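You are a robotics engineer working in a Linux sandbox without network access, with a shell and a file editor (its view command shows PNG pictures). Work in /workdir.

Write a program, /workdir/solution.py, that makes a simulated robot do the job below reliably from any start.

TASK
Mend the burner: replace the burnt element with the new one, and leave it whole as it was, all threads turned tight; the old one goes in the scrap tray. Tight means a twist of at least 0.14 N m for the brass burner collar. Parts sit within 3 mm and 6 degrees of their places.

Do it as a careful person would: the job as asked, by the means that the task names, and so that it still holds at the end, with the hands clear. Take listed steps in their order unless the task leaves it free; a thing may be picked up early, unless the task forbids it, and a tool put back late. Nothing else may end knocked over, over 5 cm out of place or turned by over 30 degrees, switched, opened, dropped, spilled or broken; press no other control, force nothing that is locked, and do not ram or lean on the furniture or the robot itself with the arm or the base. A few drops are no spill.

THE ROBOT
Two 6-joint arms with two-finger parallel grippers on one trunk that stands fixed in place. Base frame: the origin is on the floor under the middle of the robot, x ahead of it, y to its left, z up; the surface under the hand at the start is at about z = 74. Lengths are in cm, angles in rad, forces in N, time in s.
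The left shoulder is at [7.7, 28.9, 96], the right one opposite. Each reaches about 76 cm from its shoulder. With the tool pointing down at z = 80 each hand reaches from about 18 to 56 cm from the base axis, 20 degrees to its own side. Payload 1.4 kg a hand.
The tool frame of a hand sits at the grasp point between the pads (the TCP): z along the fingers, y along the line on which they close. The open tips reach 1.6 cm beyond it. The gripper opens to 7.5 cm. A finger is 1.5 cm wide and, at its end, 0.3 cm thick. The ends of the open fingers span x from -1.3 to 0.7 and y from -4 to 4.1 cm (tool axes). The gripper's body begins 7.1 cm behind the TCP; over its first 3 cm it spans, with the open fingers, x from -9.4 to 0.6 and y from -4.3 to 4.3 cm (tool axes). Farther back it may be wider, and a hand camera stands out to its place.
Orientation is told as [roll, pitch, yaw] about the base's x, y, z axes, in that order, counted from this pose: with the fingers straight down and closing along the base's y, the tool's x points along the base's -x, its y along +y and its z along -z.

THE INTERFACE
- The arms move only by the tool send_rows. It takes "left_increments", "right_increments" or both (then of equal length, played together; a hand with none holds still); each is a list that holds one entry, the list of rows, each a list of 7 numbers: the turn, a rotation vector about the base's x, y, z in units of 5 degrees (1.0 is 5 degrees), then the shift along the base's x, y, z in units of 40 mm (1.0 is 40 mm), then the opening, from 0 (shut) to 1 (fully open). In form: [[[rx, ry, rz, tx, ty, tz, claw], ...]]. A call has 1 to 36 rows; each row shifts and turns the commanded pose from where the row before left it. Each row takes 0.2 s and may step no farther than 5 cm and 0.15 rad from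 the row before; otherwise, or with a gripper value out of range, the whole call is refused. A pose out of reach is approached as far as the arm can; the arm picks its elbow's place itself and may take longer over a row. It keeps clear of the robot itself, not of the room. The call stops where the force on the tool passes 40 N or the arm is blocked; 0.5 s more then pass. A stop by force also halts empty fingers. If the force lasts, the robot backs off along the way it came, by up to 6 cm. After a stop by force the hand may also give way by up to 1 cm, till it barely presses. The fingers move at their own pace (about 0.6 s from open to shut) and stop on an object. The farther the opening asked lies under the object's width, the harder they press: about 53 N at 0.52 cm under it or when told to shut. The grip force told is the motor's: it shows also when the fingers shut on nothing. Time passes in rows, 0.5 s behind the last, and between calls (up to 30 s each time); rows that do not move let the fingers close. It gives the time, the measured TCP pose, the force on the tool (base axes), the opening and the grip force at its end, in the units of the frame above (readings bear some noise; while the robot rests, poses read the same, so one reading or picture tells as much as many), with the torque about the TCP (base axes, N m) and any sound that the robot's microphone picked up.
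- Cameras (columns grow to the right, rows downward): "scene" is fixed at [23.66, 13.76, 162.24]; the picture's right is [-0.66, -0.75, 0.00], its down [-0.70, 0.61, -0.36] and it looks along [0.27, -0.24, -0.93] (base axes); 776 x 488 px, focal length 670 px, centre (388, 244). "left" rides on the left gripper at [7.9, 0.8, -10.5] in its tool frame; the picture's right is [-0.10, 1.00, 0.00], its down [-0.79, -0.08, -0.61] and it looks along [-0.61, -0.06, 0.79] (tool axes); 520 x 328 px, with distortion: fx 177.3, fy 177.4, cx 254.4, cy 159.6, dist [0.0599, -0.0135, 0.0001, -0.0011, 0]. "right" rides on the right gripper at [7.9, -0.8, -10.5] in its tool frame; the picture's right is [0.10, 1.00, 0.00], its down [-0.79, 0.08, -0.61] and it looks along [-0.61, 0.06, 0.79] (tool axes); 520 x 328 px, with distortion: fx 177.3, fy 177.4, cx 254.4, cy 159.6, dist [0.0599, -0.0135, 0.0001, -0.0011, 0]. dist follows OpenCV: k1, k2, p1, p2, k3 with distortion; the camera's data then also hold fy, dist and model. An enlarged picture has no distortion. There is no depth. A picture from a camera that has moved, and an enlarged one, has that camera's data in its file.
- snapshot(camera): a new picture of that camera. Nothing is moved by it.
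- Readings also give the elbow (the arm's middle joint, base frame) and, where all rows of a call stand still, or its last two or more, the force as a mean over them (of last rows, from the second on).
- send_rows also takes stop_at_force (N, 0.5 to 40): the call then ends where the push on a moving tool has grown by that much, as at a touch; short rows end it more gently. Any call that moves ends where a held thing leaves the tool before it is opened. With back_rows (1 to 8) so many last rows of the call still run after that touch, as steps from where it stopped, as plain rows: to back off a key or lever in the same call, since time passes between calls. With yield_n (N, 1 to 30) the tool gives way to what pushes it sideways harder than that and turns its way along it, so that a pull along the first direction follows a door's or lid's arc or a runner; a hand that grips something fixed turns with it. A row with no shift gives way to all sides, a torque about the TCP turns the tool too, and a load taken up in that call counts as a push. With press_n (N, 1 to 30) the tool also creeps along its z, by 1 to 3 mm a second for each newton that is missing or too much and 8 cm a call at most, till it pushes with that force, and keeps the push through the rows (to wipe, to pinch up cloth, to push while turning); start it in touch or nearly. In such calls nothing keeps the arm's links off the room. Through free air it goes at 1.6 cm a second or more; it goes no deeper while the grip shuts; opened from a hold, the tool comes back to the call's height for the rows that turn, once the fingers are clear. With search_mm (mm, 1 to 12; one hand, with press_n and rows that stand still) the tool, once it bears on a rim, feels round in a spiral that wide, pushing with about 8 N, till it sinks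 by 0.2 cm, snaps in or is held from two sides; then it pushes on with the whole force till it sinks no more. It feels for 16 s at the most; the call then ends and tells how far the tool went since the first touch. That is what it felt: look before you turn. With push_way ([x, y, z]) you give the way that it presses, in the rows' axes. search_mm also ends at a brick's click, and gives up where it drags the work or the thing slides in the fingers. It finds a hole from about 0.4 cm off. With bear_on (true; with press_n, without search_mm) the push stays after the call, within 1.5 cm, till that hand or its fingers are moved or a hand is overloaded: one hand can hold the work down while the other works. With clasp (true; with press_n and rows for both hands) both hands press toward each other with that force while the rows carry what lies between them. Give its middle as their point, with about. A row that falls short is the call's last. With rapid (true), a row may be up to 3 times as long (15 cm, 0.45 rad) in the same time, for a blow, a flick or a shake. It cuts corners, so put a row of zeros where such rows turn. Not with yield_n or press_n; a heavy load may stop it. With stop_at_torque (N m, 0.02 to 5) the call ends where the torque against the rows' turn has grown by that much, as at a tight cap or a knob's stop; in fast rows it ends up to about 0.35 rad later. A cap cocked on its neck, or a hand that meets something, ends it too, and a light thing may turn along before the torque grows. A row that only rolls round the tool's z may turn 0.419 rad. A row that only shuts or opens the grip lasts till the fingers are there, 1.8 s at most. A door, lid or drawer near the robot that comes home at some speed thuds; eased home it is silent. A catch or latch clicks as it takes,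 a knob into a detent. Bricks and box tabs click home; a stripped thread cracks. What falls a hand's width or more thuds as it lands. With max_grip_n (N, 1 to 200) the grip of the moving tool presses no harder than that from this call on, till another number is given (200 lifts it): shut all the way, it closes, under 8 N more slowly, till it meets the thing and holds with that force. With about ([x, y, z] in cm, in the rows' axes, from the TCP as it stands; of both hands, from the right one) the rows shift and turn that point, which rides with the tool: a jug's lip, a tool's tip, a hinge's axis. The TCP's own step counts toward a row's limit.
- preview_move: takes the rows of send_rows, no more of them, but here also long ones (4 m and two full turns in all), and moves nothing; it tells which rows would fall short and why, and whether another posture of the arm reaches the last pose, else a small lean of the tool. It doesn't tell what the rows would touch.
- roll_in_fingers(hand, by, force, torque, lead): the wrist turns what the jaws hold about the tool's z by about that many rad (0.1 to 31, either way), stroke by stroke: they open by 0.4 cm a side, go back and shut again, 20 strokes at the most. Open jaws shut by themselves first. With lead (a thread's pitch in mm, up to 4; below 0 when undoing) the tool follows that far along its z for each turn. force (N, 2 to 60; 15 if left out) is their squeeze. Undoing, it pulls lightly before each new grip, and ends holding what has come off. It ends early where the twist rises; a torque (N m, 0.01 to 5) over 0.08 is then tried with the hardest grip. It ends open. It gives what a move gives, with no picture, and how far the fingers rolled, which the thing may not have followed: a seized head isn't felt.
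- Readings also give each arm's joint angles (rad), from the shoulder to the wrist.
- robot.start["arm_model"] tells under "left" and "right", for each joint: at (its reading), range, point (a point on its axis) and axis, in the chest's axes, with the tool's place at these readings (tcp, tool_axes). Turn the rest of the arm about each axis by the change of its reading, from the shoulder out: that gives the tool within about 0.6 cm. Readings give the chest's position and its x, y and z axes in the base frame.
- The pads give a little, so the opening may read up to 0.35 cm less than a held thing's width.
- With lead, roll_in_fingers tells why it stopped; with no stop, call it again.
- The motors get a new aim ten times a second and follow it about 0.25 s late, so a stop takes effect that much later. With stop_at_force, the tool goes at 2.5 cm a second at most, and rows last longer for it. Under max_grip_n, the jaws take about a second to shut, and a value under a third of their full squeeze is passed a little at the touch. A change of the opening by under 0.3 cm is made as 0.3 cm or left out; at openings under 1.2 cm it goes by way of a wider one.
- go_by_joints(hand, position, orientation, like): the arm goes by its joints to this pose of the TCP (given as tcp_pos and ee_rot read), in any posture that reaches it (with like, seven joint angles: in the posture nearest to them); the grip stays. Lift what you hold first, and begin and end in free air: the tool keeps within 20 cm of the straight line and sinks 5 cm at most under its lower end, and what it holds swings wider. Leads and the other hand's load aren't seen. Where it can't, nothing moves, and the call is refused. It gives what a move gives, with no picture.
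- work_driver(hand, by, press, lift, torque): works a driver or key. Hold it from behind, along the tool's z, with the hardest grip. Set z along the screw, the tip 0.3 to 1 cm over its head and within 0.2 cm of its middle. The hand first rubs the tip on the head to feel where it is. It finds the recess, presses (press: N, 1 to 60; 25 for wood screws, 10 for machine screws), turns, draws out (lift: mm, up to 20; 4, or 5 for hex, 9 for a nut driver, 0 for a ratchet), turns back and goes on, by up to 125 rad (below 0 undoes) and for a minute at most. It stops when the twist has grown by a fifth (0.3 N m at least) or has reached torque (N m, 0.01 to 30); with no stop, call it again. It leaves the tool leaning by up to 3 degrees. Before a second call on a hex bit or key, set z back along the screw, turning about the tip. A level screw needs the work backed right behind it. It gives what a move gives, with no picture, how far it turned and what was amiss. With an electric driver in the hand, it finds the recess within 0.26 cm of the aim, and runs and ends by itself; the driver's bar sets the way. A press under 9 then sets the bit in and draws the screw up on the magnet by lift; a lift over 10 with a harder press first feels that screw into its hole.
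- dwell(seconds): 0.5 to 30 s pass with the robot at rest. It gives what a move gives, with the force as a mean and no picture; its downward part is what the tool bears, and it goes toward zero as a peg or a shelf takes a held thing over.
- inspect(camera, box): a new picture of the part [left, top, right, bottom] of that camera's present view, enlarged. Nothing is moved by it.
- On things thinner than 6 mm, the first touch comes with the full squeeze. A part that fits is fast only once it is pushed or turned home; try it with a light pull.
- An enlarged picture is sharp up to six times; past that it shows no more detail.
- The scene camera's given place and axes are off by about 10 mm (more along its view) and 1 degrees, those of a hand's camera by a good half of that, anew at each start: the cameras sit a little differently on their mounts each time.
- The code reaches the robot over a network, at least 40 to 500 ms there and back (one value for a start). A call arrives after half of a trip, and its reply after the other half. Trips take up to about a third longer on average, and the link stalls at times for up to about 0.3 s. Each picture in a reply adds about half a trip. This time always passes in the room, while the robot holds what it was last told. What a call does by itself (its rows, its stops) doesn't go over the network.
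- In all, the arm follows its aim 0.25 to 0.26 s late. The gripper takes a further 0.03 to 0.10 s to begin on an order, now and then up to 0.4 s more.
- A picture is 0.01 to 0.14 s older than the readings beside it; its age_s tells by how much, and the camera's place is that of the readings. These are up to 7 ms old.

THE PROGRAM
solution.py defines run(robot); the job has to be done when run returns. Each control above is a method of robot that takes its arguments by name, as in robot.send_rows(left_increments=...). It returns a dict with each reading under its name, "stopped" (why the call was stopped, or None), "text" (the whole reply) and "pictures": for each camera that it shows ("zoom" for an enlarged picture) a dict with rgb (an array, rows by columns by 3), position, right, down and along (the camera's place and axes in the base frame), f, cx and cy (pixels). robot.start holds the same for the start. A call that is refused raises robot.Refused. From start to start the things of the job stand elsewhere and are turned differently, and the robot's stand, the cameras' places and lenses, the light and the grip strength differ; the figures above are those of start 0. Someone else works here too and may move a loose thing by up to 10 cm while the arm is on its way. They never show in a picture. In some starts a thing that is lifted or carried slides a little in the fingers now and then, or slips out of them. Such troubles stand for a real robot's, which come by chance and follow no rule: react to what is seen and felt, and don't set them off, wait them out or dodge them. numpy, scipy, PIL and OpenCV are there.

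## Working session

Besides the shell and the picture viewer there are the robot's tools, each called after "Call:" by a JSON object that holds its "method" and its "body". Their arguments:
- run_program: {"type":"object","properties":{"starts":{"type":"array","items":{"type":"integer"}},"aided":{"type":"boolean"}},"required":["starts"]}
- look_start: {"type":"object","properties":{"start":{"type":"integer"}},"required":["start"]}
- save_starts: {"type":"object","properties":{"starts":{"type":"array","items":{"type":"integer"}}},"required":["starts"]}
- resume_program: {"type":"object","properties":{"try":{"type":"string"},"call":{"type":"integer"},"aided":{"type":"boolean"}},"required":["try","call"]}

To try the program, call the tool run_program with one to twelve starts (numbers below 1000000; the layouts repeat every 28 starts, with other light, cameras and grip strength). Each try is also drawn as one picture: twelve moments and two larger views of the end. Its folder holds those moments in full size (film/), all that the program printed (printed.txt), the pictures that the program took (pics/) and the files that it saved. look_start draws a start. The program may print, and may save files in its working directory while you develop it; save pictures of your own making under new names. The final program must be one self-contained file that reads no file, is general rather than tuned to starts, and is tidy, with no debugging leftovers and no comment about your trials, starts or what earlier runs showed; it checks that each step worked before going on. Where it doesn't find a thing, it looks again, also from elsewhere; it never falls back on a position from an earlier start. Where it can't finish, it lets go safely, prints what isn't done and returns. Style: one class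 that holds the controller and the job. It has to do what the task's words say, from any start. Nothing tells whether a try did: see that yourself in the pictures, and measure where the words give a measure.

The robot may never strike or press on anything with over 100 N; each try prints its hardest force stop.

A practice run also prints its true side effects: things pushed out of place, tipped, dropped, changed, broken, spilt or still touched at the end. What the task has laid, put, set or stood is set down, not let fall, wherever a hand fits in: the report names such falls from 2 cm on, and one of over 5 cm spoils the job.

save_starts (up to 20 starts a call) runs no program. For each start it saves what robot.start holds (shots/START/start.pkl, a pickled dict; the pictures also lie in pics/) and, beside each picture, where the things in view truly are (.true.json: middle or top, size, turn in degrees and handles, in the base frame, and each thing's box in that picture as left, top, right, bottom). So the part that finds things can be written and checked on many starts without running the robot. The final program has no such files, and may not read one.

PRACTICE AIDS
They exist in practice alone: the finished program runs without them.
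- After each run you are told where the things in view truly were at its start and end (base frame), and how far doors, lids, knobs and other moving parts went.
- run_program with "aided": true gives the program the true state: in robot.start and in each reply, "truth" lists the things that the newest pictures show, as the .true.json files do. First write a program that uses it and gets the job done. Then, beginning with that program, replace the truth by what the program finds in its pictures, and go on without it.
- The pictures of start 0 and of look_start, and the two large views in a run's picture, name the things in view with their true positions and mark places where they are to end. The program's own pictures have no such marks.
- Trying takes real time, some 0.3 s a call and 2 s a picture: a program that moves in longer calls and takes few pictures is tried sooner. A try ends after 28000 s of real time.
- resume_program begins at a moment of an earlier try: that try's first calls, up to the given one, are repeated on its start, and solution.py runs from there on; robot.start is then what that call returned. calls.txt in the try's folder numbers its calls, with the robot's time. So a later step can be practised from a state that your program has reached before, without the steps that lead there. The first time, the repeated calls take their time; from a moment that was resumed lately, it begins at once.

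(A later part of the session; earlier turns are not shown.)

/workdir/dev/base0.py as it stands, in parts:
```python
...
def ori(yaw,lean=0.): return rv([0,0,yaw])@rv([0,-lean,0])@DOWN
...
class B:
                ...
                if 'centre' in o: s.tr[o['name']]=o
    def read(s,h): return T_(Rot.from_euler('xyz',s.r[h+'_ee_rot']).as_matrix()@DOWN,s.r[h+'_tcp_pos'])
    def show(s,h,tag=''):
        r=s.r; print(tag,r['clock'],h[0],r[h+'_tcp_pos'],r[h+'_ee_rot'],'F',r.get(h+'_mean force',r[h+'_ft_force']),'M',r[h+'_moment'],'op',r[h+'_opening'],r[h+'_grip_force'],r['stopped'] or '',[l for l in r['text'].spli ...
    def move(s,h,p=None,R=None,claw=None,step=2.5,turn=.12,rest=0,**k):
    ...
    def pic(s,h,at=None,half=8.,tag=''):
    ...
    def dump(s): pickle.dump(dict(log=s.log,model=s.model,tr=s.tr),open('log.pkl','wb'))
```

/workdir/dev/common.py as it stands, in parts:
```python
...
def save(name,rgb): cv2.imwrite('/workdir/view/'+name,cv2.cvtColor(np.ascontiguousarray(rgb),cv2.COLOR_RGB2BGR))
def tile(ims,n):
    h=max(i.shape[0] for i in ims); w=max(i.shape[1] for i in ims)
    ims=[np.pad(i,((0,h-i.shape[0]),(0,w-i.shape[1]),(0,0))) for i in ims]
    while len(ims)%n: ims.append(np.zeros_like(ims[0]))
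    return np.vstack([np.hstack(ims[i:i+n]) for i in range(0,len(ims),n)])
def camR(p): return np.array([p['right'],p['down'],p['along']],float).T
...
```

View /workdir/view/a.png

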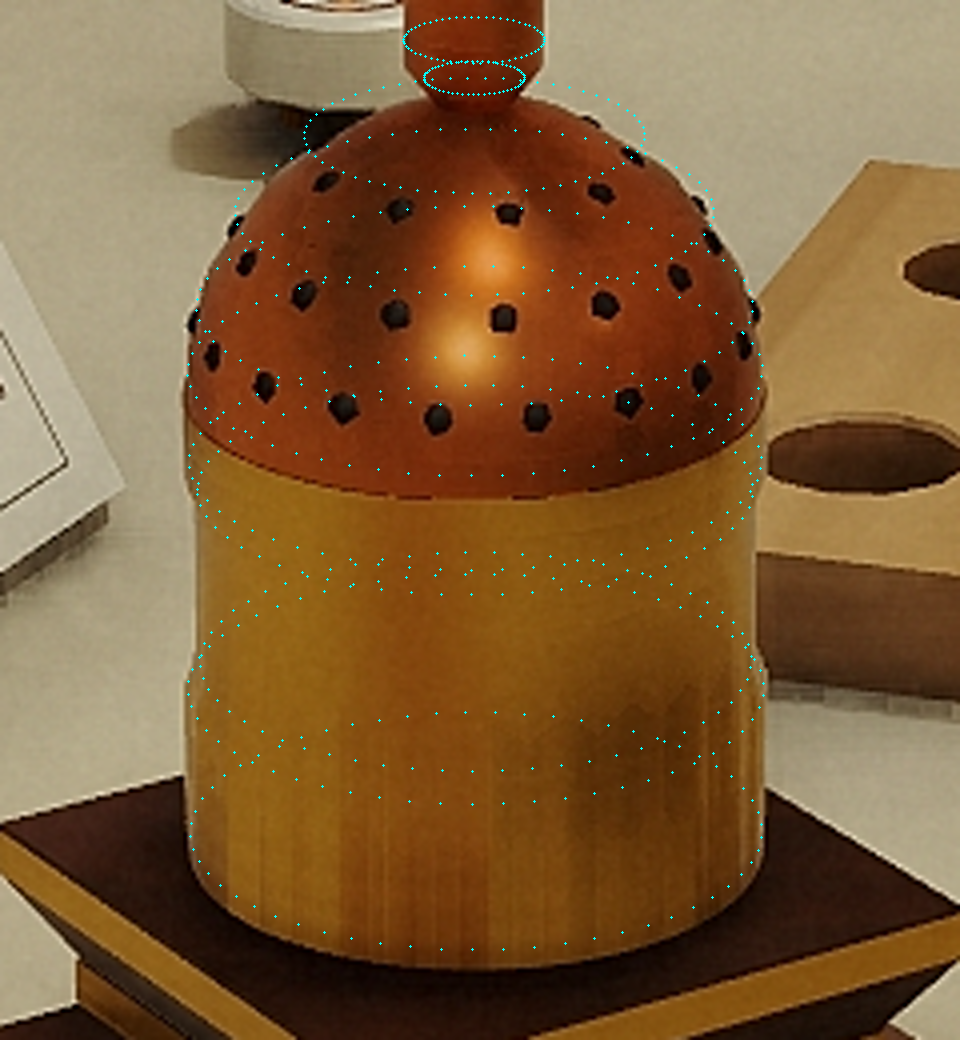

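```bash
cd /workdir/dev; cat > vis.py <<'E'
import numpy as np, cv2
from scipy.spatial.transform import Rotation


def rot(v):
    """Rotation matrix of a rotation vector."""
    return cv2.Rodrigues(np.array(v, float))[0]


def rotvec(matrix):
    """Rotation vector of a rotation matrix."""
    return Rotation.from_matrix(matrix).as_rotvec()


def pose(turn=np.eye(3), place=(0, 0, 0)):
    """4x4 pose of a rotation matrix and a position."""
    out = np.eye(4)
    out[:3, :3], out[:3, 3] = turn, place
    return out


inv = np.linalg.inv
norm = np.linalg.norm


def nudged(frame, step):
    """The pose turned about its own origin by step[:3] and shifted by step[3:]."""
    return pose(rot(step[:3]) @ frame[:3, :3], frame[:3, 3] + step[3:])


def difference(a, b):
    """The step that nudges pose b onto pose a."""
    return np.r_[rotvec(a[:3, :3] @ b[:3, :3].T), a[:3, 3] - b[:3, 3]]


def apply(frame, points):
    return np.asarray(points, float) @ frame[:3, :3].T + frame[:3, 3]


def to_pixels(pic, points):
    """Pixels of points in the camera's frame (pinhole pictures)."""
    return points[..., :2] / np.maximum(points[..., 2:], 0.1) * pic["f"] + (pic["cx"] - 0.5, pic["cy"] - 0.5)


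def to_rays(pic, pixels):
    flat = (np.asarray(pixels, float) - (pic["cx"] - 0.5, pic["cy"] - 0.5)) / pic["f"]
    return np.concatenate([flat, np.ones_like(flat[..., :1])], -1)


def sample(image, pixels):
    pixels = pixels.astype(np.float32)
    return cv2.remap(image, pixels[..., 0], pixels[..., 1], cv2.INTER_LINEAR, borderMode=cv2.BORDER_REPLICATE)


def profile(name):
    rows = SHAPES[name]
    return np.array([r[:2] for r in rows], float), np.array([r[2] for r in rows[1:]], float)


def cast(bodies, rays):
    """Depth, colour and body number of what each ray from the camera meets first."""
    depth = np.full(len(rays), np.inf)
    colour = np.tile(np.array(TABLE, float), (len(rays), 1))
    owner = np.full(len(rays), -1)
    for number, (name, frame) in enumerate(bodies):
        corners, colours = profile(name)
        eye, way = inv(frame)[:3, 3], (rays @ frame[:3, :3])[:, None, :]
        start, run = corners[:-1], np.diff(corners, axis=0)
        length = norm(run, axis=1)
        a, b = run[:, 1] / length, -run[:, 0] / length
        k, m = a * start[:, 0] + b * (start[:, 1] - eye[2]), b * way[..., 2]
        with np.errstate(all="ignore"):
            if name in SQUARE:
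                t = np.array([(k - s * a * eye[i]) / (m + s * a * way[..., i]) for i in (0, 1) for s in (1, -1)])
            else:
                qa = a * a * (way[..., :2] ** 2).sum(-1) - m * m
                qb = a * a * (way[..., :2] @ eye[:2]) + k * m
                root = np.sqrt(np.maximum(qb * qb - qa * (a * a * (eye[:2] @ eye[:2]) - k * k), 0))
                t = np.array([(-qb - root) / qa, (-qb + root) / qa])
            x, y, z = (eye[i] + t * way[..., i] for i in range(3))
            r = (np.maximum(abs(x), abs(y)) if name in SQUARE else np.hypot(x, y)) - start[:, 0]
            z = z - start[:, 1]
            along = a * z - b * r
            hit = (abs(a * r + b * z) < 1e-3) & (along >= 0) & (along <= length) & (t > 0)
        t = np.where(hit, t, np.inf).min(0)
        nearer = t.min(1) < depth
        depth[nearer], colour[nearer], owner[nearer] = t.min(1)[nearer], colours[t.argmin(1)[nearer]], number
    return depth, colour, owner


def outline(name, frame, spacing):
    """Points and tangents, in the camera's frame, of a body's edges and silhouette."""
    corners, _ = profile(name)
    eye = inv(frame)[:3, 3]
    points, tangents, tags = [], [], []
    for n, (r, z) in enumerate(corners):
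        if r <= 0:
            continue
        if name in SQUARE:
            s = np.linspace(-r, r, int(2 * r / spacing) + 3)[1:-1]
            for quarter in range(4):
                turn = rot([0, 0, quarter * np.pi / 2])
                points.append(np.c_[s * 0 + r, s, s * 0 + z] @ turn.T)
                tangents.append(np.tile(turn[:, 1], (len(s), 1)))
                tags.append(s * 0 + n)
        else:
            s = np.linspace(0, 2 * np.pi, max(int(2 * np.pi * r / spacing), 12), endpoint=False)
            points.append(np.c_[r * np.cos(s), r * np.sin(s), s * 0 + z])
            tangents.append(np.c_[-np.sin(s), np.cos(s), s * 0])
            tags.append(s * 0 + n)
    for n, ((r, z), (dr, dz)) in enumerate(zip(corners, np.diff(corners, axis=0))):
        if abs(dz) < 0.05:
            continue
        if name in SQUARE:
            sides = [(1, 1), (1, -1), (-1, 1), (-1, -1)]
        else:
            cosine = (r + dr / dz * (eye[2] - z)) / max(norm(eye[:2]), 1e-6)
            if abs(cosine) >= 1:
                continue
            angles = np.arctan2(eye[1], eye[0]) + np.arccos(cosine) * np.array([1, -1])
            sides = zip(np.cos(angles), np.sin(angles))
        count = int(np.hypot(dr, dz) / spacing * 1.3) + 1
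        s = (np.arange(count) + 0.5) / count
        for cx, cy in sides:
            run = np.array([dr * cx, dr * cy, dz])
            points.append((r * cx, r * cy, z) + s[:, None] * run)
            tangents.append(np.tile(run / norm(run), (count, 1)))
            tags.append(s + n)
    return apply(frame, np.vstack(points)), np.vstack(tangents) @ frame[:3, :3].T, np.concatenate(tags)


def visible_edges(pic, bodies, others=(), spacing=0.25, gap=1.2):
    """The edge points of the bodies that should show: points, pixels, normals, colour steps."""
    parts = [outline(name, frame, spacing) for name, frame in bodies]
    points, tangents = (np.vstack([p[i] for p in parts]) for i in (0, 1))
    tags = np.concatenate([p[2] + 100 * i for i, p in enumerate(parts)])
    pixels = to_pixels(pic, points)
    along = to_pixels(pic, points + 0.01 * tangents) - pixels
    normals = along[:, ::-1] * (1, -1) / (norm(along, axis=1, keepdims=True) + 1e-9)
    height, width = pic["rgb"].shape[:2]
    keep = (points[:, 2] > 2) & (pixels > 3).all(1) & (pixels < (width - 4, height - 4)).all(1)
    if "hidden" in pic:
        keep[keep] = ~pic["hidden"][tuple(pixels[keep, ::-1].astype(int).T)]
    points, pixels, normals, tags = points[keep], pixels[keep], normals[keep], tags[keep]
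    scene = list(bodies) + list(others)
    keep = cast(scene, to_rays(pic, pixels))[0] > points[:, 2] - 0.12
    points, pixels, normals, tags = points[keep], pixels[keep], normals[keep], tags[keep]
    ahead, behind = (np.sqrt(cast(scene, to_rays(pic, pixels + s * gap * normals))[1]) for s in (1, -1))
    keep = norm(ahead - behind, axis=1) > 1.5
    return points[keep], pixels[keep], normals[keep], (ahead - behind)[keep], tags[keep]


def edge_offsets(pic, pixels, normals, steps, reach):
    """How far along its normal each expected edge is seen (px), and how clearly (0 to 1)."""
    offsets = np.arange(-reach - 1, reach + 1.01, 0.5)
    strip = sample(pic["tone"], pixels[:, None] + offsets[:, None] * normals[:, None])
    size = norm(steps, axis=1)
    change = strip[:, 4:] - strip[:, :-4]
    response = np.einsum("nkc,nc->nk", change, steps / size[:, None])
    offsets = offsets[2:-2]
    peak = np.zeros_like(response, bool)
    peak[:, 1:-1] = (response[:, 1:-1] >= response[:, :-2]) & (response[:, 1:-1] > response[:, 2:])
    clear = np.clip(response / (0.3 * size[:, None]), 0, 1.5)
    best = (peak * clear * np.exp(-0.5 * (offsets / reach) ** 2)).argmax(1).clip(1, len(offsets) - 2)
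    rows = np.arange(len(best))
    before, middle, after = (response[rows, best + i] for i in (-1, 0, 1))
    fine = np.clip(0.5 * (after - before) / np.maximum(2 * middle - before - after, 1e-6), -1, 1)
    return offsets[best] + 0.5 * fine, np.clip((peak * clear)[rows, best] * 1.5 - 0.3, 0, 1)


def best_shift(pic, pixels, normals, steps, reach):
    """The shift (px) that lays the expected edges best on the picture's, and its score."""
    stride = max(reach / 14, 1.5)
    soft = cv2.GaussianBlur(pic["tone"], (0, 0), stride * 0.6)
    grid = np.arange(-reach, reach + 0.01, stride)
    shifts = np.stack(np.meshgrid(grid, grid), -1).reshape(-1, 2)
    ahead, behind = (sample(soft, (pixels + s * 1.2 * stride * normals)[:, None] + shifts) for s in (1, -1))
    change = ahead - behind
    match = 2 * np.einsum("nkc,nc->nk", change, steps) / ((change ** 2).sum(-1) + (steps ** 2).sum(-1)[:, None])
    score = np.maximum(match, 0).mean(0) * (1 - 0.1 * (shifts ** 2).sum(1) / reach ** 2)
    return shifts[score.argmax()], score.max()


def fit(pic, frame, parts, spread, others=(), slack=1.0, spacing=0.25, dbg=None):
    """Fit the pose (camera's frame) of rigid parts [(name, pose in the group)] to a picture's edges.

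    spread is the covariance of the guess, slack (cm) how far it may lie to the side.
    Gives the pose, its information matrix from the edges alone, and the share of edges met.
    """
    guess, firm = frame, inv(spread)

    def edges(gap=1.2):
        return visible_edges(pic, [(name, frame @ at) for name, at in parts], others, spacing, gap)

    scale = pic["f"] / max(frame[2, 3], 5)
    if slack * scale > 6:
        points, pixels, normals, steps, _ = edges(2.5)
        if len(points) < 12:
            return guess, np.zeros((6, 6)), 0.0
        thin = slice(None, None, len(points) // 200 + 1)
        shift, _ = best_shift(pic, pixels[thin], normals[thin], steps[thin], slack * scale)
        frame = nudged(frame, np.r_[0, 0, 0, shift * points[:, 2].mean() / pic["f"], 0])
    for reach in (12, 8, 5, 3, 3):
        points, pixels, normals, steps, tags = edges()
        if len(points) < 12:
            return guess, np.zeros((6, 6)), 0.0
        seen, clear = edge_offsets(pic, pixels, normals, steps, reach)
        pull = np.c_[normals, -(normals * points[:, :2]).sum(1) / points[:, 2]] * pic["f"] / points[:, 2:]
        slope = np.c_[np.cross(points - frame[:3, 3], pull), pull]
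        step, back = np.zeros(6), difference(guess, frame)
        for width in reach * np.array([1.0, 0.6, 0.4, 0.25, 0.2]):
            weight = clear / (1 + ((seen - slope @ step) / width) ** 2) ** 2 / EDGE_NOISE ** 2
            info = slope.T @ (slope * weight[:, None])
            step = np.linalg.solve(info + firm, slope.T @ (weight * seen) + firm @ back)
        if dbg is not None:
            dbg.update(points=points, pixels=pixels, normals=normals, seen=seen, weight=weight, slope=slope, pull=pull, tags=tags, frame=frame, res=seen - slope @ step, clear=clear)
        frame = nudged(frame, step)
    return frame, info, float(np.mean((clear > 0.2) & (abs(seen - slope @ step) < 0.7 + 0.02 * scale)))


EDGE_NOISE = 2.0
TABLE = (170, 165, 140)
SQUARE = {"base"}
def toned(pic):
    pic["tone"] = cv2.GaussianBlur(np.sqrt(pic["rgb"].astype(np.float32)), (0, 0), 0.7); return pic
E
cat > shapes.py <<'E'
WOOD, GOLD, BRASS, COPPER = (50, 26, 22), (120, 80, 22), (130, 85, 20), (130, 50, 18)
SHAPES = {
 "base": [(0,0,WOOD),(5.5,0,WOOD),(5.5,.3,WOOD),(5.55,.3,GOLD),(5.55,1.1,GOLD),(5.5,1.1,GOLD),(5.5,1.4,WOOD),(3.05,2.85,WOOD),(3.05,3.35,GOLD),(3.65,4.35,WOOD),(3.65,4.85,GOLD),(0,4.85,WOOD)],
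 "collar": [(0,0,BRASS),(2.95,0,BRASS),(2.95,1.8,BRASS),(2.83,2.1,BRASS),(2.83,3.8,BRASS),(2.92,4.1,BRASS),(2.92,5.1,BRASS),(0,5.1,BRASS)],
 "dome": [(0,0,COPPER),(2.5,0,COPPER),(2.5,.7,COPPER),(2.9,.7,COPPER),(2.78,1.4,COPPER),(2.4,2.2,COPPER),(1.8,2.9,COPPER),(1.1,3.35,COPPER),(.4,3.6,COPPER),(.7,4.1,COPPER),(.7,5.3,COPPER),(.2,5.8,COPPER),(0,5.8,COPPER)],
}
E
cat > t1.py <<'E'
from common import *
import vis,shapes,time,sys
from vis import *
vis.SHAPES=shapes.SHAPES
def overlay(pic,d,z=2):
    im=cv2.resize(pic['rgb'],None,fx=z,fy=z,interpolation=cv2.INTER_CUBIC)
    if 'pixels' in d:
      for p,n,s,r,c in zip(d['pixels'],d['normals'],d['seen'],d['res'],d['clear']):
        u=(p+n*(s-r)+.5)*z
        cv2.circle(im,(int(u[0]),int(u[1])),1,(0,255,0) if c>.2 and abs(r)<1 else (255,0,255),-1)
    return im
def campose(p):
    u,_,v=np.linalg.svd(camR(p)); return pose(u@v,p['position'])
up=lambda z: pose(place=(0,0,z))
WHOLE=[('base',up(0)),('collar',up(5.2)),('dome',up(9.6))]
def refine_dims(obs,fixed,damp=30.):
    """obs: list of (dbg,parts). linear BA on the profile corners"""
    idx={};n=0
    for name in vis.SHAPES: idx[name]=n; n+=2*len(vis.SHAPES[name])
    H=np.eye(n)*damp; g=np.zeros(n)
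    for d,parts in obs:
        A=np.zeros((len(d['tags']),n))
        for i,(t,p,pl) in enumerate(zip(d['tags'],d['points'],d['pull'])):
            name,at=parts[int(t//100)]; F=d['frame']@at; x=apply(inv(F),p); k=int(t%100); s=t%100-k
            rad=np.r_[x[:2]/(abs(x[:2]).max() if name in SQUARE else norm(x[:2])),0]
            for kk,w in((k,1-s),(k+1,s)):
                if w>1e-6: A[i,idx[name]+2*kk]+=w*pl@F[:3,:3]@rad; A[i,idx[name]+2*kk+1]+=w*pl@F[:3,2]
        w=d['weight'][:,None]; S=d['slope']; P=np.linalg.inv(S.T@(S*w)+np.eye(6)*1e-2)
        A2=A-S@(P@(S.T@(A*w))); H+=A2.T@(A2*w); g+=A2.T@(w[:,0]*d['res'])
    for name,k,j in fixed: H[idx[name]+2*k+j,idx[name]+2*k+j]+=1e9
    x=np.linalg.solve(H,g); sd=np.sqrt(np.diag(inv(H)))
    for name in vis.SHAPES:
        vis.SHAPES[name]=[(r+x[idx[name]+2*k],z+x[idx[name]+2*k+1],c) for k,(r,z,c) in enumerate(vis.SHAPES[name])]
    return {name:' '.join('(%.2f%s,%.2f%s)'%(r,'?'*int(sd[idx[name]+2*k]>.06),z,'?'*int(sd[idx[name]+2*k+1]>.06)) for k,(r,z,c) in enumerate(vis.SHAPES[name])) for name in vis.SHAPES}
if __name__=='__main__':
    data=[]
    for run in['005_start3','005_start6','006_start15']:
        D=pickle.load(open(f'../runs/{run}/log.pkl','rb')); o=D['tr']['incense burner']
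        W=pose(rot([0,0,np.radians(o['yaw'])]),[*o['centre'][:2],74])
        for l in D['log']:
            if 'dist' in l['pic']: continue
            l['F']=inv(campose(l['pic']))@W; toned(l['pic']); l['run']=run; l['W']=W; l['model']=D['model']; data.append(l)
    S=np.diag([.1]*3+[3]*3)**2
    for it in range(5):
        t=time.time()
        for l in data:
            l['d']={}; l['F'],l['info'],l['q']=fit(l['pic'],l['F'],WHOLE,S,slack=[4,1,0,0,0][it],dbg=l['d'])
        print(np.round(np.percentile([l['q'] for l in data],[0,5,10,50,100]),2),(time.time()-t)/len(data))
        if 0<it<4: out=refine_dims([(l['d'],WHOLE) for l in data if l['q']>.5],[('base',1,1),('base',6,0)])
    for k,v in out.items(): print(k,v)
    save('a.png',tile([overlay(l['pic'],l['d'],1.5) for l in [data[3],data[40],data[-3],data[-1]]],2))
    pickle.dump([{k:v for k,v in l.items() if k not in('d','pic')}|{'C':campose(l['pic'])} for l in data],open('/tmp/fits.pkl','wb'))
E
python3 t1.py
```

```text
[0.55 0.63 0.64 0.74 0.92] 0.1488191828583226
[0.58 0.64 0.65 0.74 0.91] 0.11665582656860352
[0.59 0.67 0.68 0.79 0.92] 0.10326782501105106
[0.61 0.68 0.69 0.81 0.9 ] 0.09151592037894508
[0.61 0.67 0.68 0.81 0.95] 0.10401347550478848
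base (0.00?,0.00?) (5.48,0.00) (5.46,0.27) (5.48,0.28) (5.50,1.10) (5.50,1.10) (5.50,1.24) (3.01,2.79) (3.05,3.31) (3.62,4.25) (3.62,4.75) (0.00?,4.85?)
collar (0.00?,0.00?) (2.94,-0.09) (2.97,1.55) (2.83,2.00) (2.82,3.74?) (2.93,3.98?) (2.92,4.86) (0.00?,5.10?)
dome (0.00?,0.00?) (2.50?,0.00?) (2.50?,0.70?) (2.92,0.46) (2.76,1.31) (2.46,1.96) (1.82,2.72) (1.04?,3.23?) (0.39,3.50) (0.68,3.92?) (0.68,5.04) (0.18,5.53) (-0.06?,5.72?)
```

View /workdir/view/a.png

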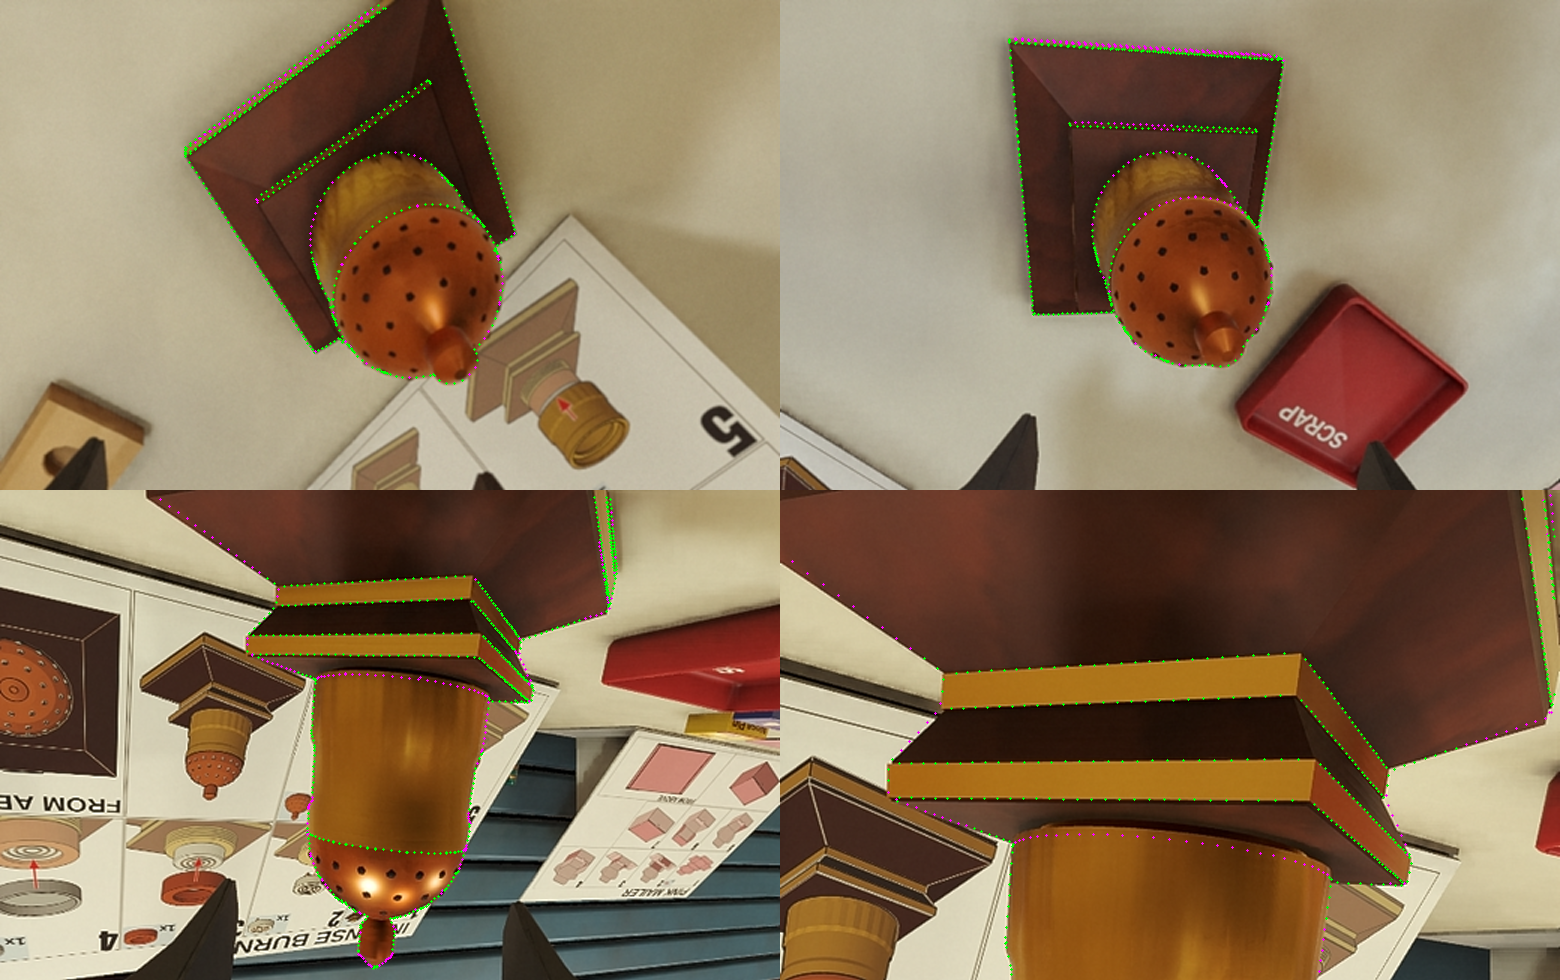

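```bash
cd /workdir/dev; cat > shapes.py <<'E'
WOOD, GOLD, BRASS, COPPER = (50, 26, 22), (105, 68, 22), (120, 80, 20), (125, 50, 18)
SHAPES = {
 "base": [(0,.2,WOOD),(5.5,.2,WOOD),(5.5,.5,WOOD),(5.54,.5,GOLD),(5.54,1.3,GOLD),(5.5,1.3,GOLD),(5.5,1.6,WOOD),(3.04,3.,WOOD),(3.04,3.5,GOLD),(3.63,4.5,WOOD),(3.63,5.,GOLD),(0,5.,WOOD)],
 "collar": [(0,0,BRASS),(2.95,0,BRASS),(2.95,1.8,BRASS),(2.83,2.1,BRASS),(2.83,3.8,BRASS),(2.92,4.1,BRASS),(2.92,5.1,BRASS),(0,5.1,BRASS)],
 "dome": [(0,0,COPPER),(2.5,0,COPPER),(2.5,.7,COPPER),(2.9,.7,COPPER),(2.76,1.5,COPPER),(2.42,2.2,COPPER),(1.8,2.95,COPPER),(1.05,3.45,COPPER),(.4,3.7,COPPER),(.7,4.1,COPPER),(.7,5.3,COPPER),(.2,5.8,COPPER),(0,5.8,COPPER)],
}
E
python3 - <<'E'
s=open('vis.py').read()
s=s.replace('np.sqrt(pic["rgb"].astype(np.float32))','pic["rgb"].astype(np.float32)')
s=s.replace('(np.sqrt(cast(scene, to_rays(pic, pixels + s * gap * normals))[1]) for','(cast(scene, to_rays(pic, pixels + s * gap * normals))[1] for')
s=s.replace('norm(ahead - behind, axis=1) > 1.5','norm(ahead - behind, axis=1) > 20')
open('vis.py','w').write(s)
E
python3 t1.py
cat > t2.py <<'E'
from common import *
from vis import *
from base0 import fk
from scipy.optimize import least_squares
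np.set_printoptions(precision=2,suppress=True,linewidth=170)
data=pickle.load(open('/tmp/fits.pkl','rb'))
def chain(m,q):
    R=np.eye(3); t=np.array([0,0,96.]); ax=[];pt=[]
    for i in range(7):
        a=np.array(m['axis'][i],float); p=np.array(m['point'][i],float)
        ax.append(R@a); pt.append(R@p+t)
        r=rot(a*(q[i]-m['at'][i])); t=t+R@(p-r@p); R=R@r
    return np.array(ax),np.array(pt),R@np.array(m['tcp'])+t
for run in ['005_start3','005_start6']:
    D=[l for l in data if l['run']==run and l['hand']=='right']
    prev=np.array(D[0]['model']['right']['at'])
    for l in D:
        q=np.array(l['r']['right_joint angles']); l['q']=q; l['dir']=np.sign(q-prev); prev=q
        ax,pt,tcp=chain(l['model']['right'],q); l['ax']=ax; l['pt']=pt
        ms=[((pt[1]+pt[3])/2,1.2,1),((pt[3]+pt[4])/2,1.,3),((pt[4]+pt[5])/2,.45,4),(pt[6],.4,5),((pt[6]*2+tcp)/3,.8,6)]
        l['tau']=np.array([sum(np.cross(c-pt[i],[0,0,-9.8*m])@ax[i]/100 for c,m,j in ms if j>=i) for i in range(7)])
    def res(x,use):
        x=x*use; out=[]
        for l in D:
            dq=x[:7]+x[7:14]*l['tau']+x[14:21]*np.tanh(l['tau']/.1)+x[21:28]*l['dir']+x[28:35]*(l['q']-D[0]['q']); C=l['C']@pose(rot(x[35:38]),x[38:41])
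            for i in range(6,-1,-1):
                r=rot(l['ax'][i]*dq[i]); C=pose(r,l['pt'][i]-r@l['pt'][i])@C
            e=difference(C@l['F'],nudged(l['W'],x[41:47])); out.append(np.r_[np.degrees(e[:3])/.3,(e[3:]+np.cross(e[:3],[0,0,10]))/.05])
        return np.r_[np.ravel(out),x/sd]
    sd=np.r_[[.04]*7,[.01]*7,[.01]*7,[.01]*7,[.02]*7,[.01]*3,[.4]*3,.01,.01,.01,.2,.2,.2]
    for name,blocks in [('none',[]),('off',[0]),('off+sag',[0,1]),('off+sag+play',[0,1,2]),('off+sag+dir',[0,1,3]),('off+sag+gain',[0,1,4]),('all',[0,1,2,3,4])]:
        use=np.r_[np.zeros(35),np.ones(12)*bool(blocks)]
        for b in blocks: use[7*b:7*b+7]=1
        s=least_squares(res,np.zeros(47),args=(use,)); r=s.fun[:-47].reshape(-1,6)*([.3]*3+[.05]*3)
        print(run,name,np.sqrt((r**2).mean(0)))
        if name in('all',):
            print(np.degrees(s.x[:35].reshape(5,7))); print(np.degrees(s.x[35:38]),s.x[38:41],np.degrees(s.x[41:44]),s.x[44:])
E
python3 t2.py
```

```text
[0.49 0.59 0.62 0.76 0.91] 0.14231029785040653
[0.56 0.6  0.63 0.76 0.91] 0.11222162752440482
[0.61 0.65 0.66 0.78 0.94] 0.09030576546986897
[0.57 0.67 0.69 0.82 0.95] 0.09574304566238866
[0.65 0.67 0.69 0.82 0.93] 0.09648164474602902
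base (0.00?,0.20?) (5.47,0.20) (5.46,0.47) (5.47,0.48) (5.50,1.31) (5.50,1.31) (5.50,1.48) (3.02,2.99) (3.04,3.50) (3.63,4.44) (3.62,4.93) (-0.00?,4.99?)
collar (0.00?,0.00?) (2.93,-0.01) (2.98,1.63) (2.84,2.09?) (2.82,3.72?) (2.93,4.06?) (2.93,5.01) (0.00?,5.10?)
dome (0.00?,0.00?) (2.50?,0.00?) (2.50?,0.70?) (2.92,0.60) (2.76,1.50) (2.50,2.06) (1.82,2.87) (1.04?,3.39?) (0.38?,3.66?) (0.67,4.05?) (0.68,5.18) (0.21,5.65) (0.00?,5.80?)
005_start3 none [1.13 1.06 1.93 0.52 0.96 0.58]
005_start3 off [0.16 0.2  0.1  0.05 0.07 0.06]
005_start3 off+sag [0.1  0.23 0.11 0.04 0.06 0.06]
005_start3 off+sag+play [0.09 0.23 0.11 0.04 0.05 0.05]
005_start3 off+sag+dir [0.1  0.22 0.07 0.04 0.05 0.05]
005_start3 off+sag+gain [0.1  0.22 0.12 0.03 0.05 0.05]
005_start3 all [0.1  0.22 0.09 0.03 0.03 0.05]
[[-0.51  0.43  0.    0.76 -1.53 -1.89 -1.89]
 [-0.   -0.01 -0.   -0.07  0.09 -0.43 -0.02]
 [ 0.    0.03 -0.    0.05  0.02  0.2  -0.19]
 [-0.07 -0.01 -0.    0.01  0.01 -0.01 -0.03]
 [-0.45 -0.11  0.   -0.59 -0.41  0.04  0.03]]
[-0.32  0.03 -0.06] [-0.1   0.27  0.63] [ 0.39  0.9  -0.15] [ 0.08  0.07 -0.09]
005_start6 none [1.26 0.48 1.08 0.48 0.21 0.44]
005_start6 off [0.15 0.14 0.11 0.05 0.07 0.04]
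005_start6 off+sag [0.1  0.15 0.11 0.05 0.06 0.04]
005_start6 off+sag+play [0.11 0.14 0.11 0.04 0.05 0.04]
005_start6 off+sag+dir [0.09 0.13 0.07 0.04 0.05 0.04]
005_start6 off+sag+gain [0.08 0.12 0.12 0.04 0.05 0.04]
005_start6 all [0.09 0.11 0.08 0.03 0.03 0.04]
[[-0.66  0.24  0.   -0.3  -1.   -1.48  0.81]
 [ 0.   -0.04  0.    0.17  0.06 -0.31 -0.01]
 [ 0.    0.02  0.   -0.02  0.1   0.18 -0.07]
 [-0.08 -0.    0.    0.01 -0.01 -0.02 -0.02]
 [-0.41  0.1  -0.   -0.58 -0.19 -0.14  0.03]]
[0.25 0.01 0.21] [-0.28  0.44 -0.64] [ 0.23  0.45 -0.17] [ 0.03  0.06 -0.09]
```

```bash
cd /workdir/dev; cat > e3.py <<'E'
def run(robot):
    b=B(robot); b.scene=robot.start['pictures']['scene']
    b.move('left',[30,22,100],ori(0,.3))
    b.move('right',[36,-30,96],ori(0,0))
    b.move('right',[36,-30,84],ori(0,-.2),rest=2)
    for c in(1,.66,.33,0):
        b.move('right',claw=c,rest=2); b.show('right')
        b.pic('right',b.read('right')[:3,3],4.5,tag='f%.2f'%c)
        b.pic('right',b.read('right')[:3,3],30,tag='g%.2f'%c)
    b.move('right',[33,-10,98],ori(0,0),claw=.5,rest=2)
    b.move('left',[30,-1,97],ori(-1.2,1.1),rest=2)
    b.pic('left',[33,-10,102],14,tag='side')
    b.move('right',[33,-10,98],ori(.37,0),claw=.5,rest=2)
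    b.pic('left',[33,-10,100],6,tag='side')
    b.move('right',[33,-14,98],ori(-1.2,0),claw=.5,rest=2)
    b.pic('left',[33,-14,100],6,tag='side')
    b.pic('scene',[33,-14,105],16,tag='side')
    b.dump()
E
cat base0.py e3.py > ../solution.py
```

```text
(no output)
```

Call:
{"method": "run_program", "body": {"starts": [8], "aided": true}}

```text
start 8: the program ran to its end; ended at 27 s after 23 calls; force stops 0; side effects: none; picture: runs/007_start8/film.png
truly, at the start (base frame, cm): incense burner middle [47.6, -9.1, 77.1], turned -83.0 degrees; new element middle [65.1, -28.7, 75.2], turned -127.0 degrees; pierced copper dome middle [47.6, -9.1, 86.5], turned -83.0 degrees; brass burner collar middle [47.6, -9.1, 81.7], turned -83.0 degrees; scrap tray top [41.9, 10.8, 74.4], turned -45.0 degrees; scrap tray middle [41.9, 10.8, 75.1], turned -45.0 degrees; pink mailer right inner wall middle [19.8, 27.0, 74.1], turned to 0.0 degrees (shut 90.0, open 0.0); kohl pencil box middle [33.8, 30.3, 74.8], turned -48.0 degrees; pink mailer right wall top middle [17.4, 29.4, 74.1], turned to 0.0 degrees (shut 90.0, open 0.0); pink mailer right outer wall middle [14.9, 31.9, 74.1], turned to -0.0 degrees (shut 90.0, open 0.0); nose pin box middle [37.1, 37.1, 74.9], turned -41.0 degrees; pink mailer right back ear middle [20.3, 38.7, 74.1], turned to 0.0 degrees (shut 90.0, open 0.0)
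truly, at the end (base frame, cm): incense burner middle [47.6, -9.1, 77.1], turned -83.0 degrees; new element middle [65.1, -28.7, 75.2], turned -127.0 degrees; pierced copper dome middle [47.6, -9.1, 86.5], turned -83.0 degrees; brass burner collar middle [47.6, -9.1, 81.7], turned -83.0 degrees; scrap tray top [41.9, 10.8, 74.4], turned -45.0 degrees; scrap tray middle [41.9, 10.8, 75.1], turned -45.0 degrees; pink mailer right inner wall middle [19.8, 27.0, 74.1], turned to 0.0 degrees (shut 90.0, open 0.0); kohl pencil box middle [33.8, 30.3, 74.8], turned -48.0 degrees; pink mailer right wall top middle [17.4, 29.4, 74.1], turned to 0.0 degrees (shut 90.0, open 0.0); pink mailer right outer wall middle [14.9, 31.9, 74.1], turned to -0.0 degrees (shut 90.0, open 0.0); nose pin box middle [37.1, 37.1, 74.9], turned -41.0 degrees
truly, parts that move: pink mailer right inner wall turns from 90 (shut) to 0 (open) degrees: 0 at the start, 0 to 0 on the way, 0 at the end; pink mailer right wall top turns from 90 (shut) to 0 (open) degrees: 0 at the start, 0 to 0 on the way, 0 at the end; pink mailer right outer wall turns from 90 (shut) to 0 (open) degrees: -0 at the start, -0 to -0 on the way, -0 at the end; pink mailer right back ear turns from 90 (shut) to 0 (open) degrees: 0 at the start, 0 to 0 on the way, 0 at the end; pink mailer right lid wing turns from 90 (shut) to 0 (open) degrees: 0 at the start, 0 to 0 on the way, 0 at the end; pink mailer back wall turns from 90 (shut) to 0 (open) degrees: -0 at the start, -0 to -0 on the way, -0 at the end; pink mailer lid turns from 90 (shut) to 0 (open) degrees: -0 at the start, -0 to -0 on the way, -0 at the end
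 7.5 r [35.99, -30.07, 84.17] [0.001, 0.197, 0.0] F [0.6, 0.2, 0.37] M [0.0, 0.0, -0.01] op 7.51 0.0  []
 9.4 r [35.99, -30.08, 84.17] [0.001, 0.197, 0.0] F [-0.8, 0.27, 0.07] M [0.02, 0.0, -0.02] op 5.0 0.1  []
 11.3 r [35.99, -30.06, 84.17] [0.001, 0.197, 0.0] F [0.3, -0.19, 0.32] M [0.02, 0.04, 0.0] op 2.5 0.2  []
 13.2 r [35.99, -30.08, 84.17] [0.001, 0.197, 0.0] F [0.11, 0.19, 0.03] M [0.0, 0.03, 0.02] op 0.0 41.0  []
```

```bash
cd /workdir/dev; python3 -c "
from common import *
L=pickle.load(open('../runs/007_start8/log.pkl','rb'))['log']
for l in L[:2]: print({k:v for k,v in l['pic'].items() if k in('f','cx','cy')})
save('a.png',tile([cv2.resize(l['pic']['rgb'],(520,328)) for l in L],3))
" 
```

```text
{'f': 483.2, 'cx': 260.5, 'cy': 169.2}
{'f': 185.0, 'cx': 255.1, 'cy': 160.5}
```

View /workdir/view/a.png

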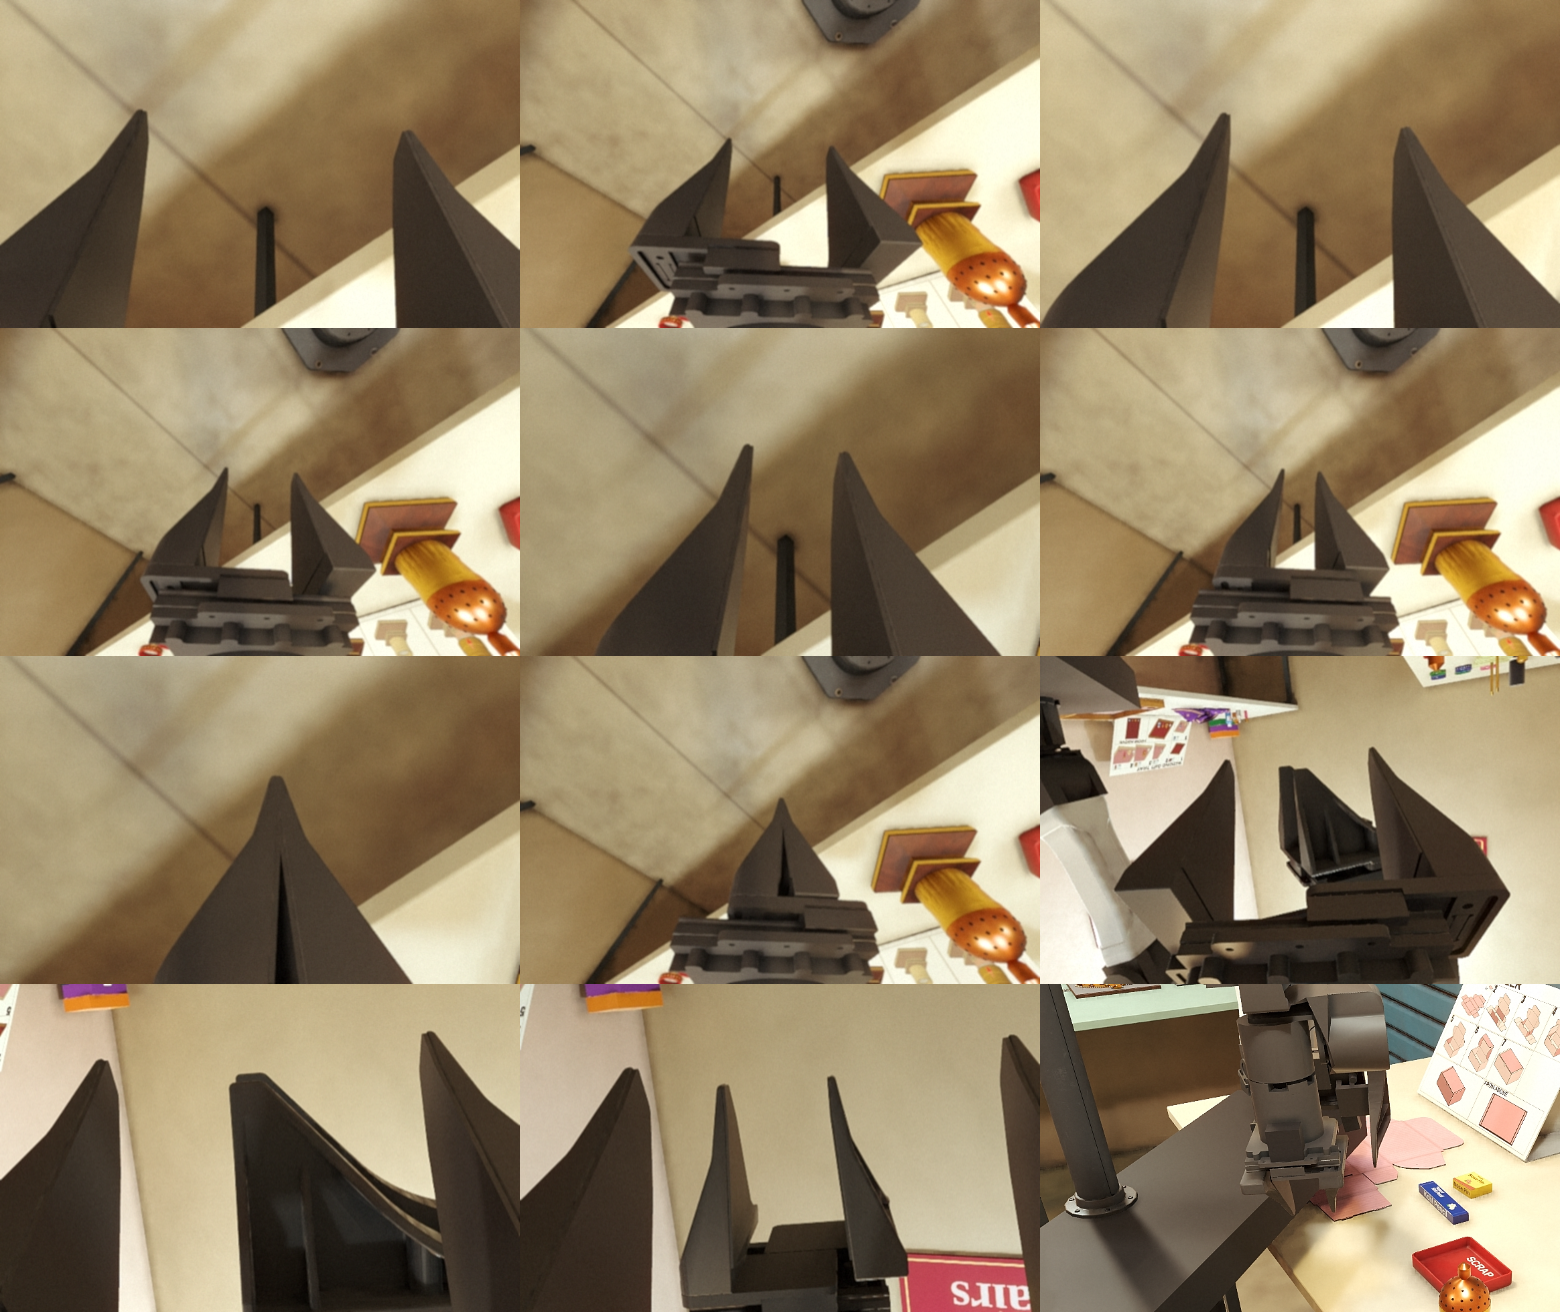

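```bash
cd /workdir/dev; cat > t3.py <<'E'
from t1 import *
from scipy.optimize import least_squares
np.set_printoptions(precision=2,suppress=True,linewidth=170)
L=pickle.load(open('../runs/007_start8/log.pkl','rb'))['log']
DOWN=np.diag([-1.,1,-1])
def read(r,h): return pose(Rotation.from_euler('xyz',r[h+'_ee_rot']).as_matrix()@DOWN,r[h+'_tcp_pos'])
M=inv(read(L[0]['r'],'right'))@campose(L[0]['pic']); print(M)
Fg=np.array([[.7,2.6,-4.5],[.7,1.75,-3],[.7,.95,-1.3],[.7,.65,-.5],[.7,.28,1.45],[.55,.25,1.6],[.55,0,1.6],[-.8,0,1.6],[-2.6,0,0],[-5.5,.2,-2.4]])
def pts(Fg,op):
    P=[];T=[]
    for sg in(1,-1):
        G=(Fg+[0,op/2,0])*[1,sg,1]
        for i in range(len(G)-1):
            n=[8,8,4,8,1,3,4,8,8][i]; s=(np.arange(n)+.5)/n
            P.append(G[i]+s[:,None]*(G[i+1]-G[i])); T.append(np.tile((G[i+1]-G[i])*sg,(n,1)))
    return np.vstack(P),np.vstack(T)
D=[l for l in L if l['tag'][0]=='f']
for l in D: toned(l['pic'])
free=[(0,1),(1,1),(2,1),(3,1),(4,1),(5,1),(6,1),(7,1),(8,1),(9,1),(8,0),(9,0)]
def un(x):
    G=Fg.copy()
    for v,(i,j) in zip(x[6:],free): G[i,j]+=v
    return inv(nudged(M,x[:6])),G
x=np.zeros(6+len(free))
for it,reach in enumerate((40,25,15,8,4,3,3)):
    obs=[]
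    for l in D:
        C,G=un(x); P,T=pts(G,l['r']['right_opening']); u=to_pixels(l['pic'],apply(C,P)); a=to_pixels(l['pic'],apply(C,P+.01*T))-u
        n=a[:,::-1]*(-1,1)/norm(a,axis=1,keepdims=True)
        s,c=edge_offsets(l['pic'],u,n,np.tile([90.,80,50],(len(u),1)),reach)
        c=c*((u>3).all(1)&(u<(516,322)).all(1))*(abs(P[:,1])>.12)
        obs.append((u+n*s[:,None],n,c))
    def res(x):
        C,G=un(x); return np.r_[np.concatenate([((to_pixels(l['pic'],apply(C,pts(G,l['r']['right_opening'])[0]))-u)*n).sum(1)*c for l,(u,n,c) in zip(D,obs)]),x[:3]/.004,x[3:6]/1,x[6:]/(.01 if it<2 else .2)]
    s=least_squares(res,x,loss='cauchy',f_scale=reach/4); x=s.x; print(np.median(abs(s.fun)),np.degrees(x[:3]),x[3:6])
print(un(x)[1].T)
ims=[]
for l in D:
    C,G=un(x); u=to_pixels(l['pic'],apply(C,pts(G,l['r']['right_opening'])[0])); z=np.zeros(len(u))
    ims.append(overlay(l['pic'],dict(pixels=u,normals=u*0,seen=z,res=z,clear=z+1),1.5))
save('a.png',tile(ims[::2],2))
E
python3 t3.py
```

```text
[[  0.1   -0.79  -0.61   7.83]
 [  1.     0.08   0.06  -0.75]
 [ -0.    -0.61   0.79 -10.45]
 [  0.     0.     0.     1.  ]]
0.7986378965922725 [-0.19 -0.74  0.8 ] [ 0.32 -0.35  0.71]
0.6076890560403221 [ 0.3  -0.67  0.71] [ 0.21 -0.3   0.27]
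0.623377078034361 [0.4  0.13 0.83] [ 0.07 -0.26  0.09]
0.41926661084398054 [0.42 0.2  0.93] [ 0.06 -0.24  0.1 ]
0.33885255696393374 [0.46 0.67 0.93] [-0.03 -0.24  0.01]
0.2905101163448455 [0.49 0.89 0.91] [-0.07 -0.24 -0.04]
0.2922057382192087 [0.47 0.8  0.93] [-0.05 -0.24 -0.03]
[[ 0.7   0.7   0.7   0.7   0.7   0.55  0.55 -0.8  -2.09 -4.62]
 [ 1.92  1.3   0.62  0.5   0.17  0.25 -0.02  0.01  0.    0.23]
 [-4.5  -3.   -1.3  -0.5   1.45  1.6   1.6   1.6   0.   -2.4 ]]
```

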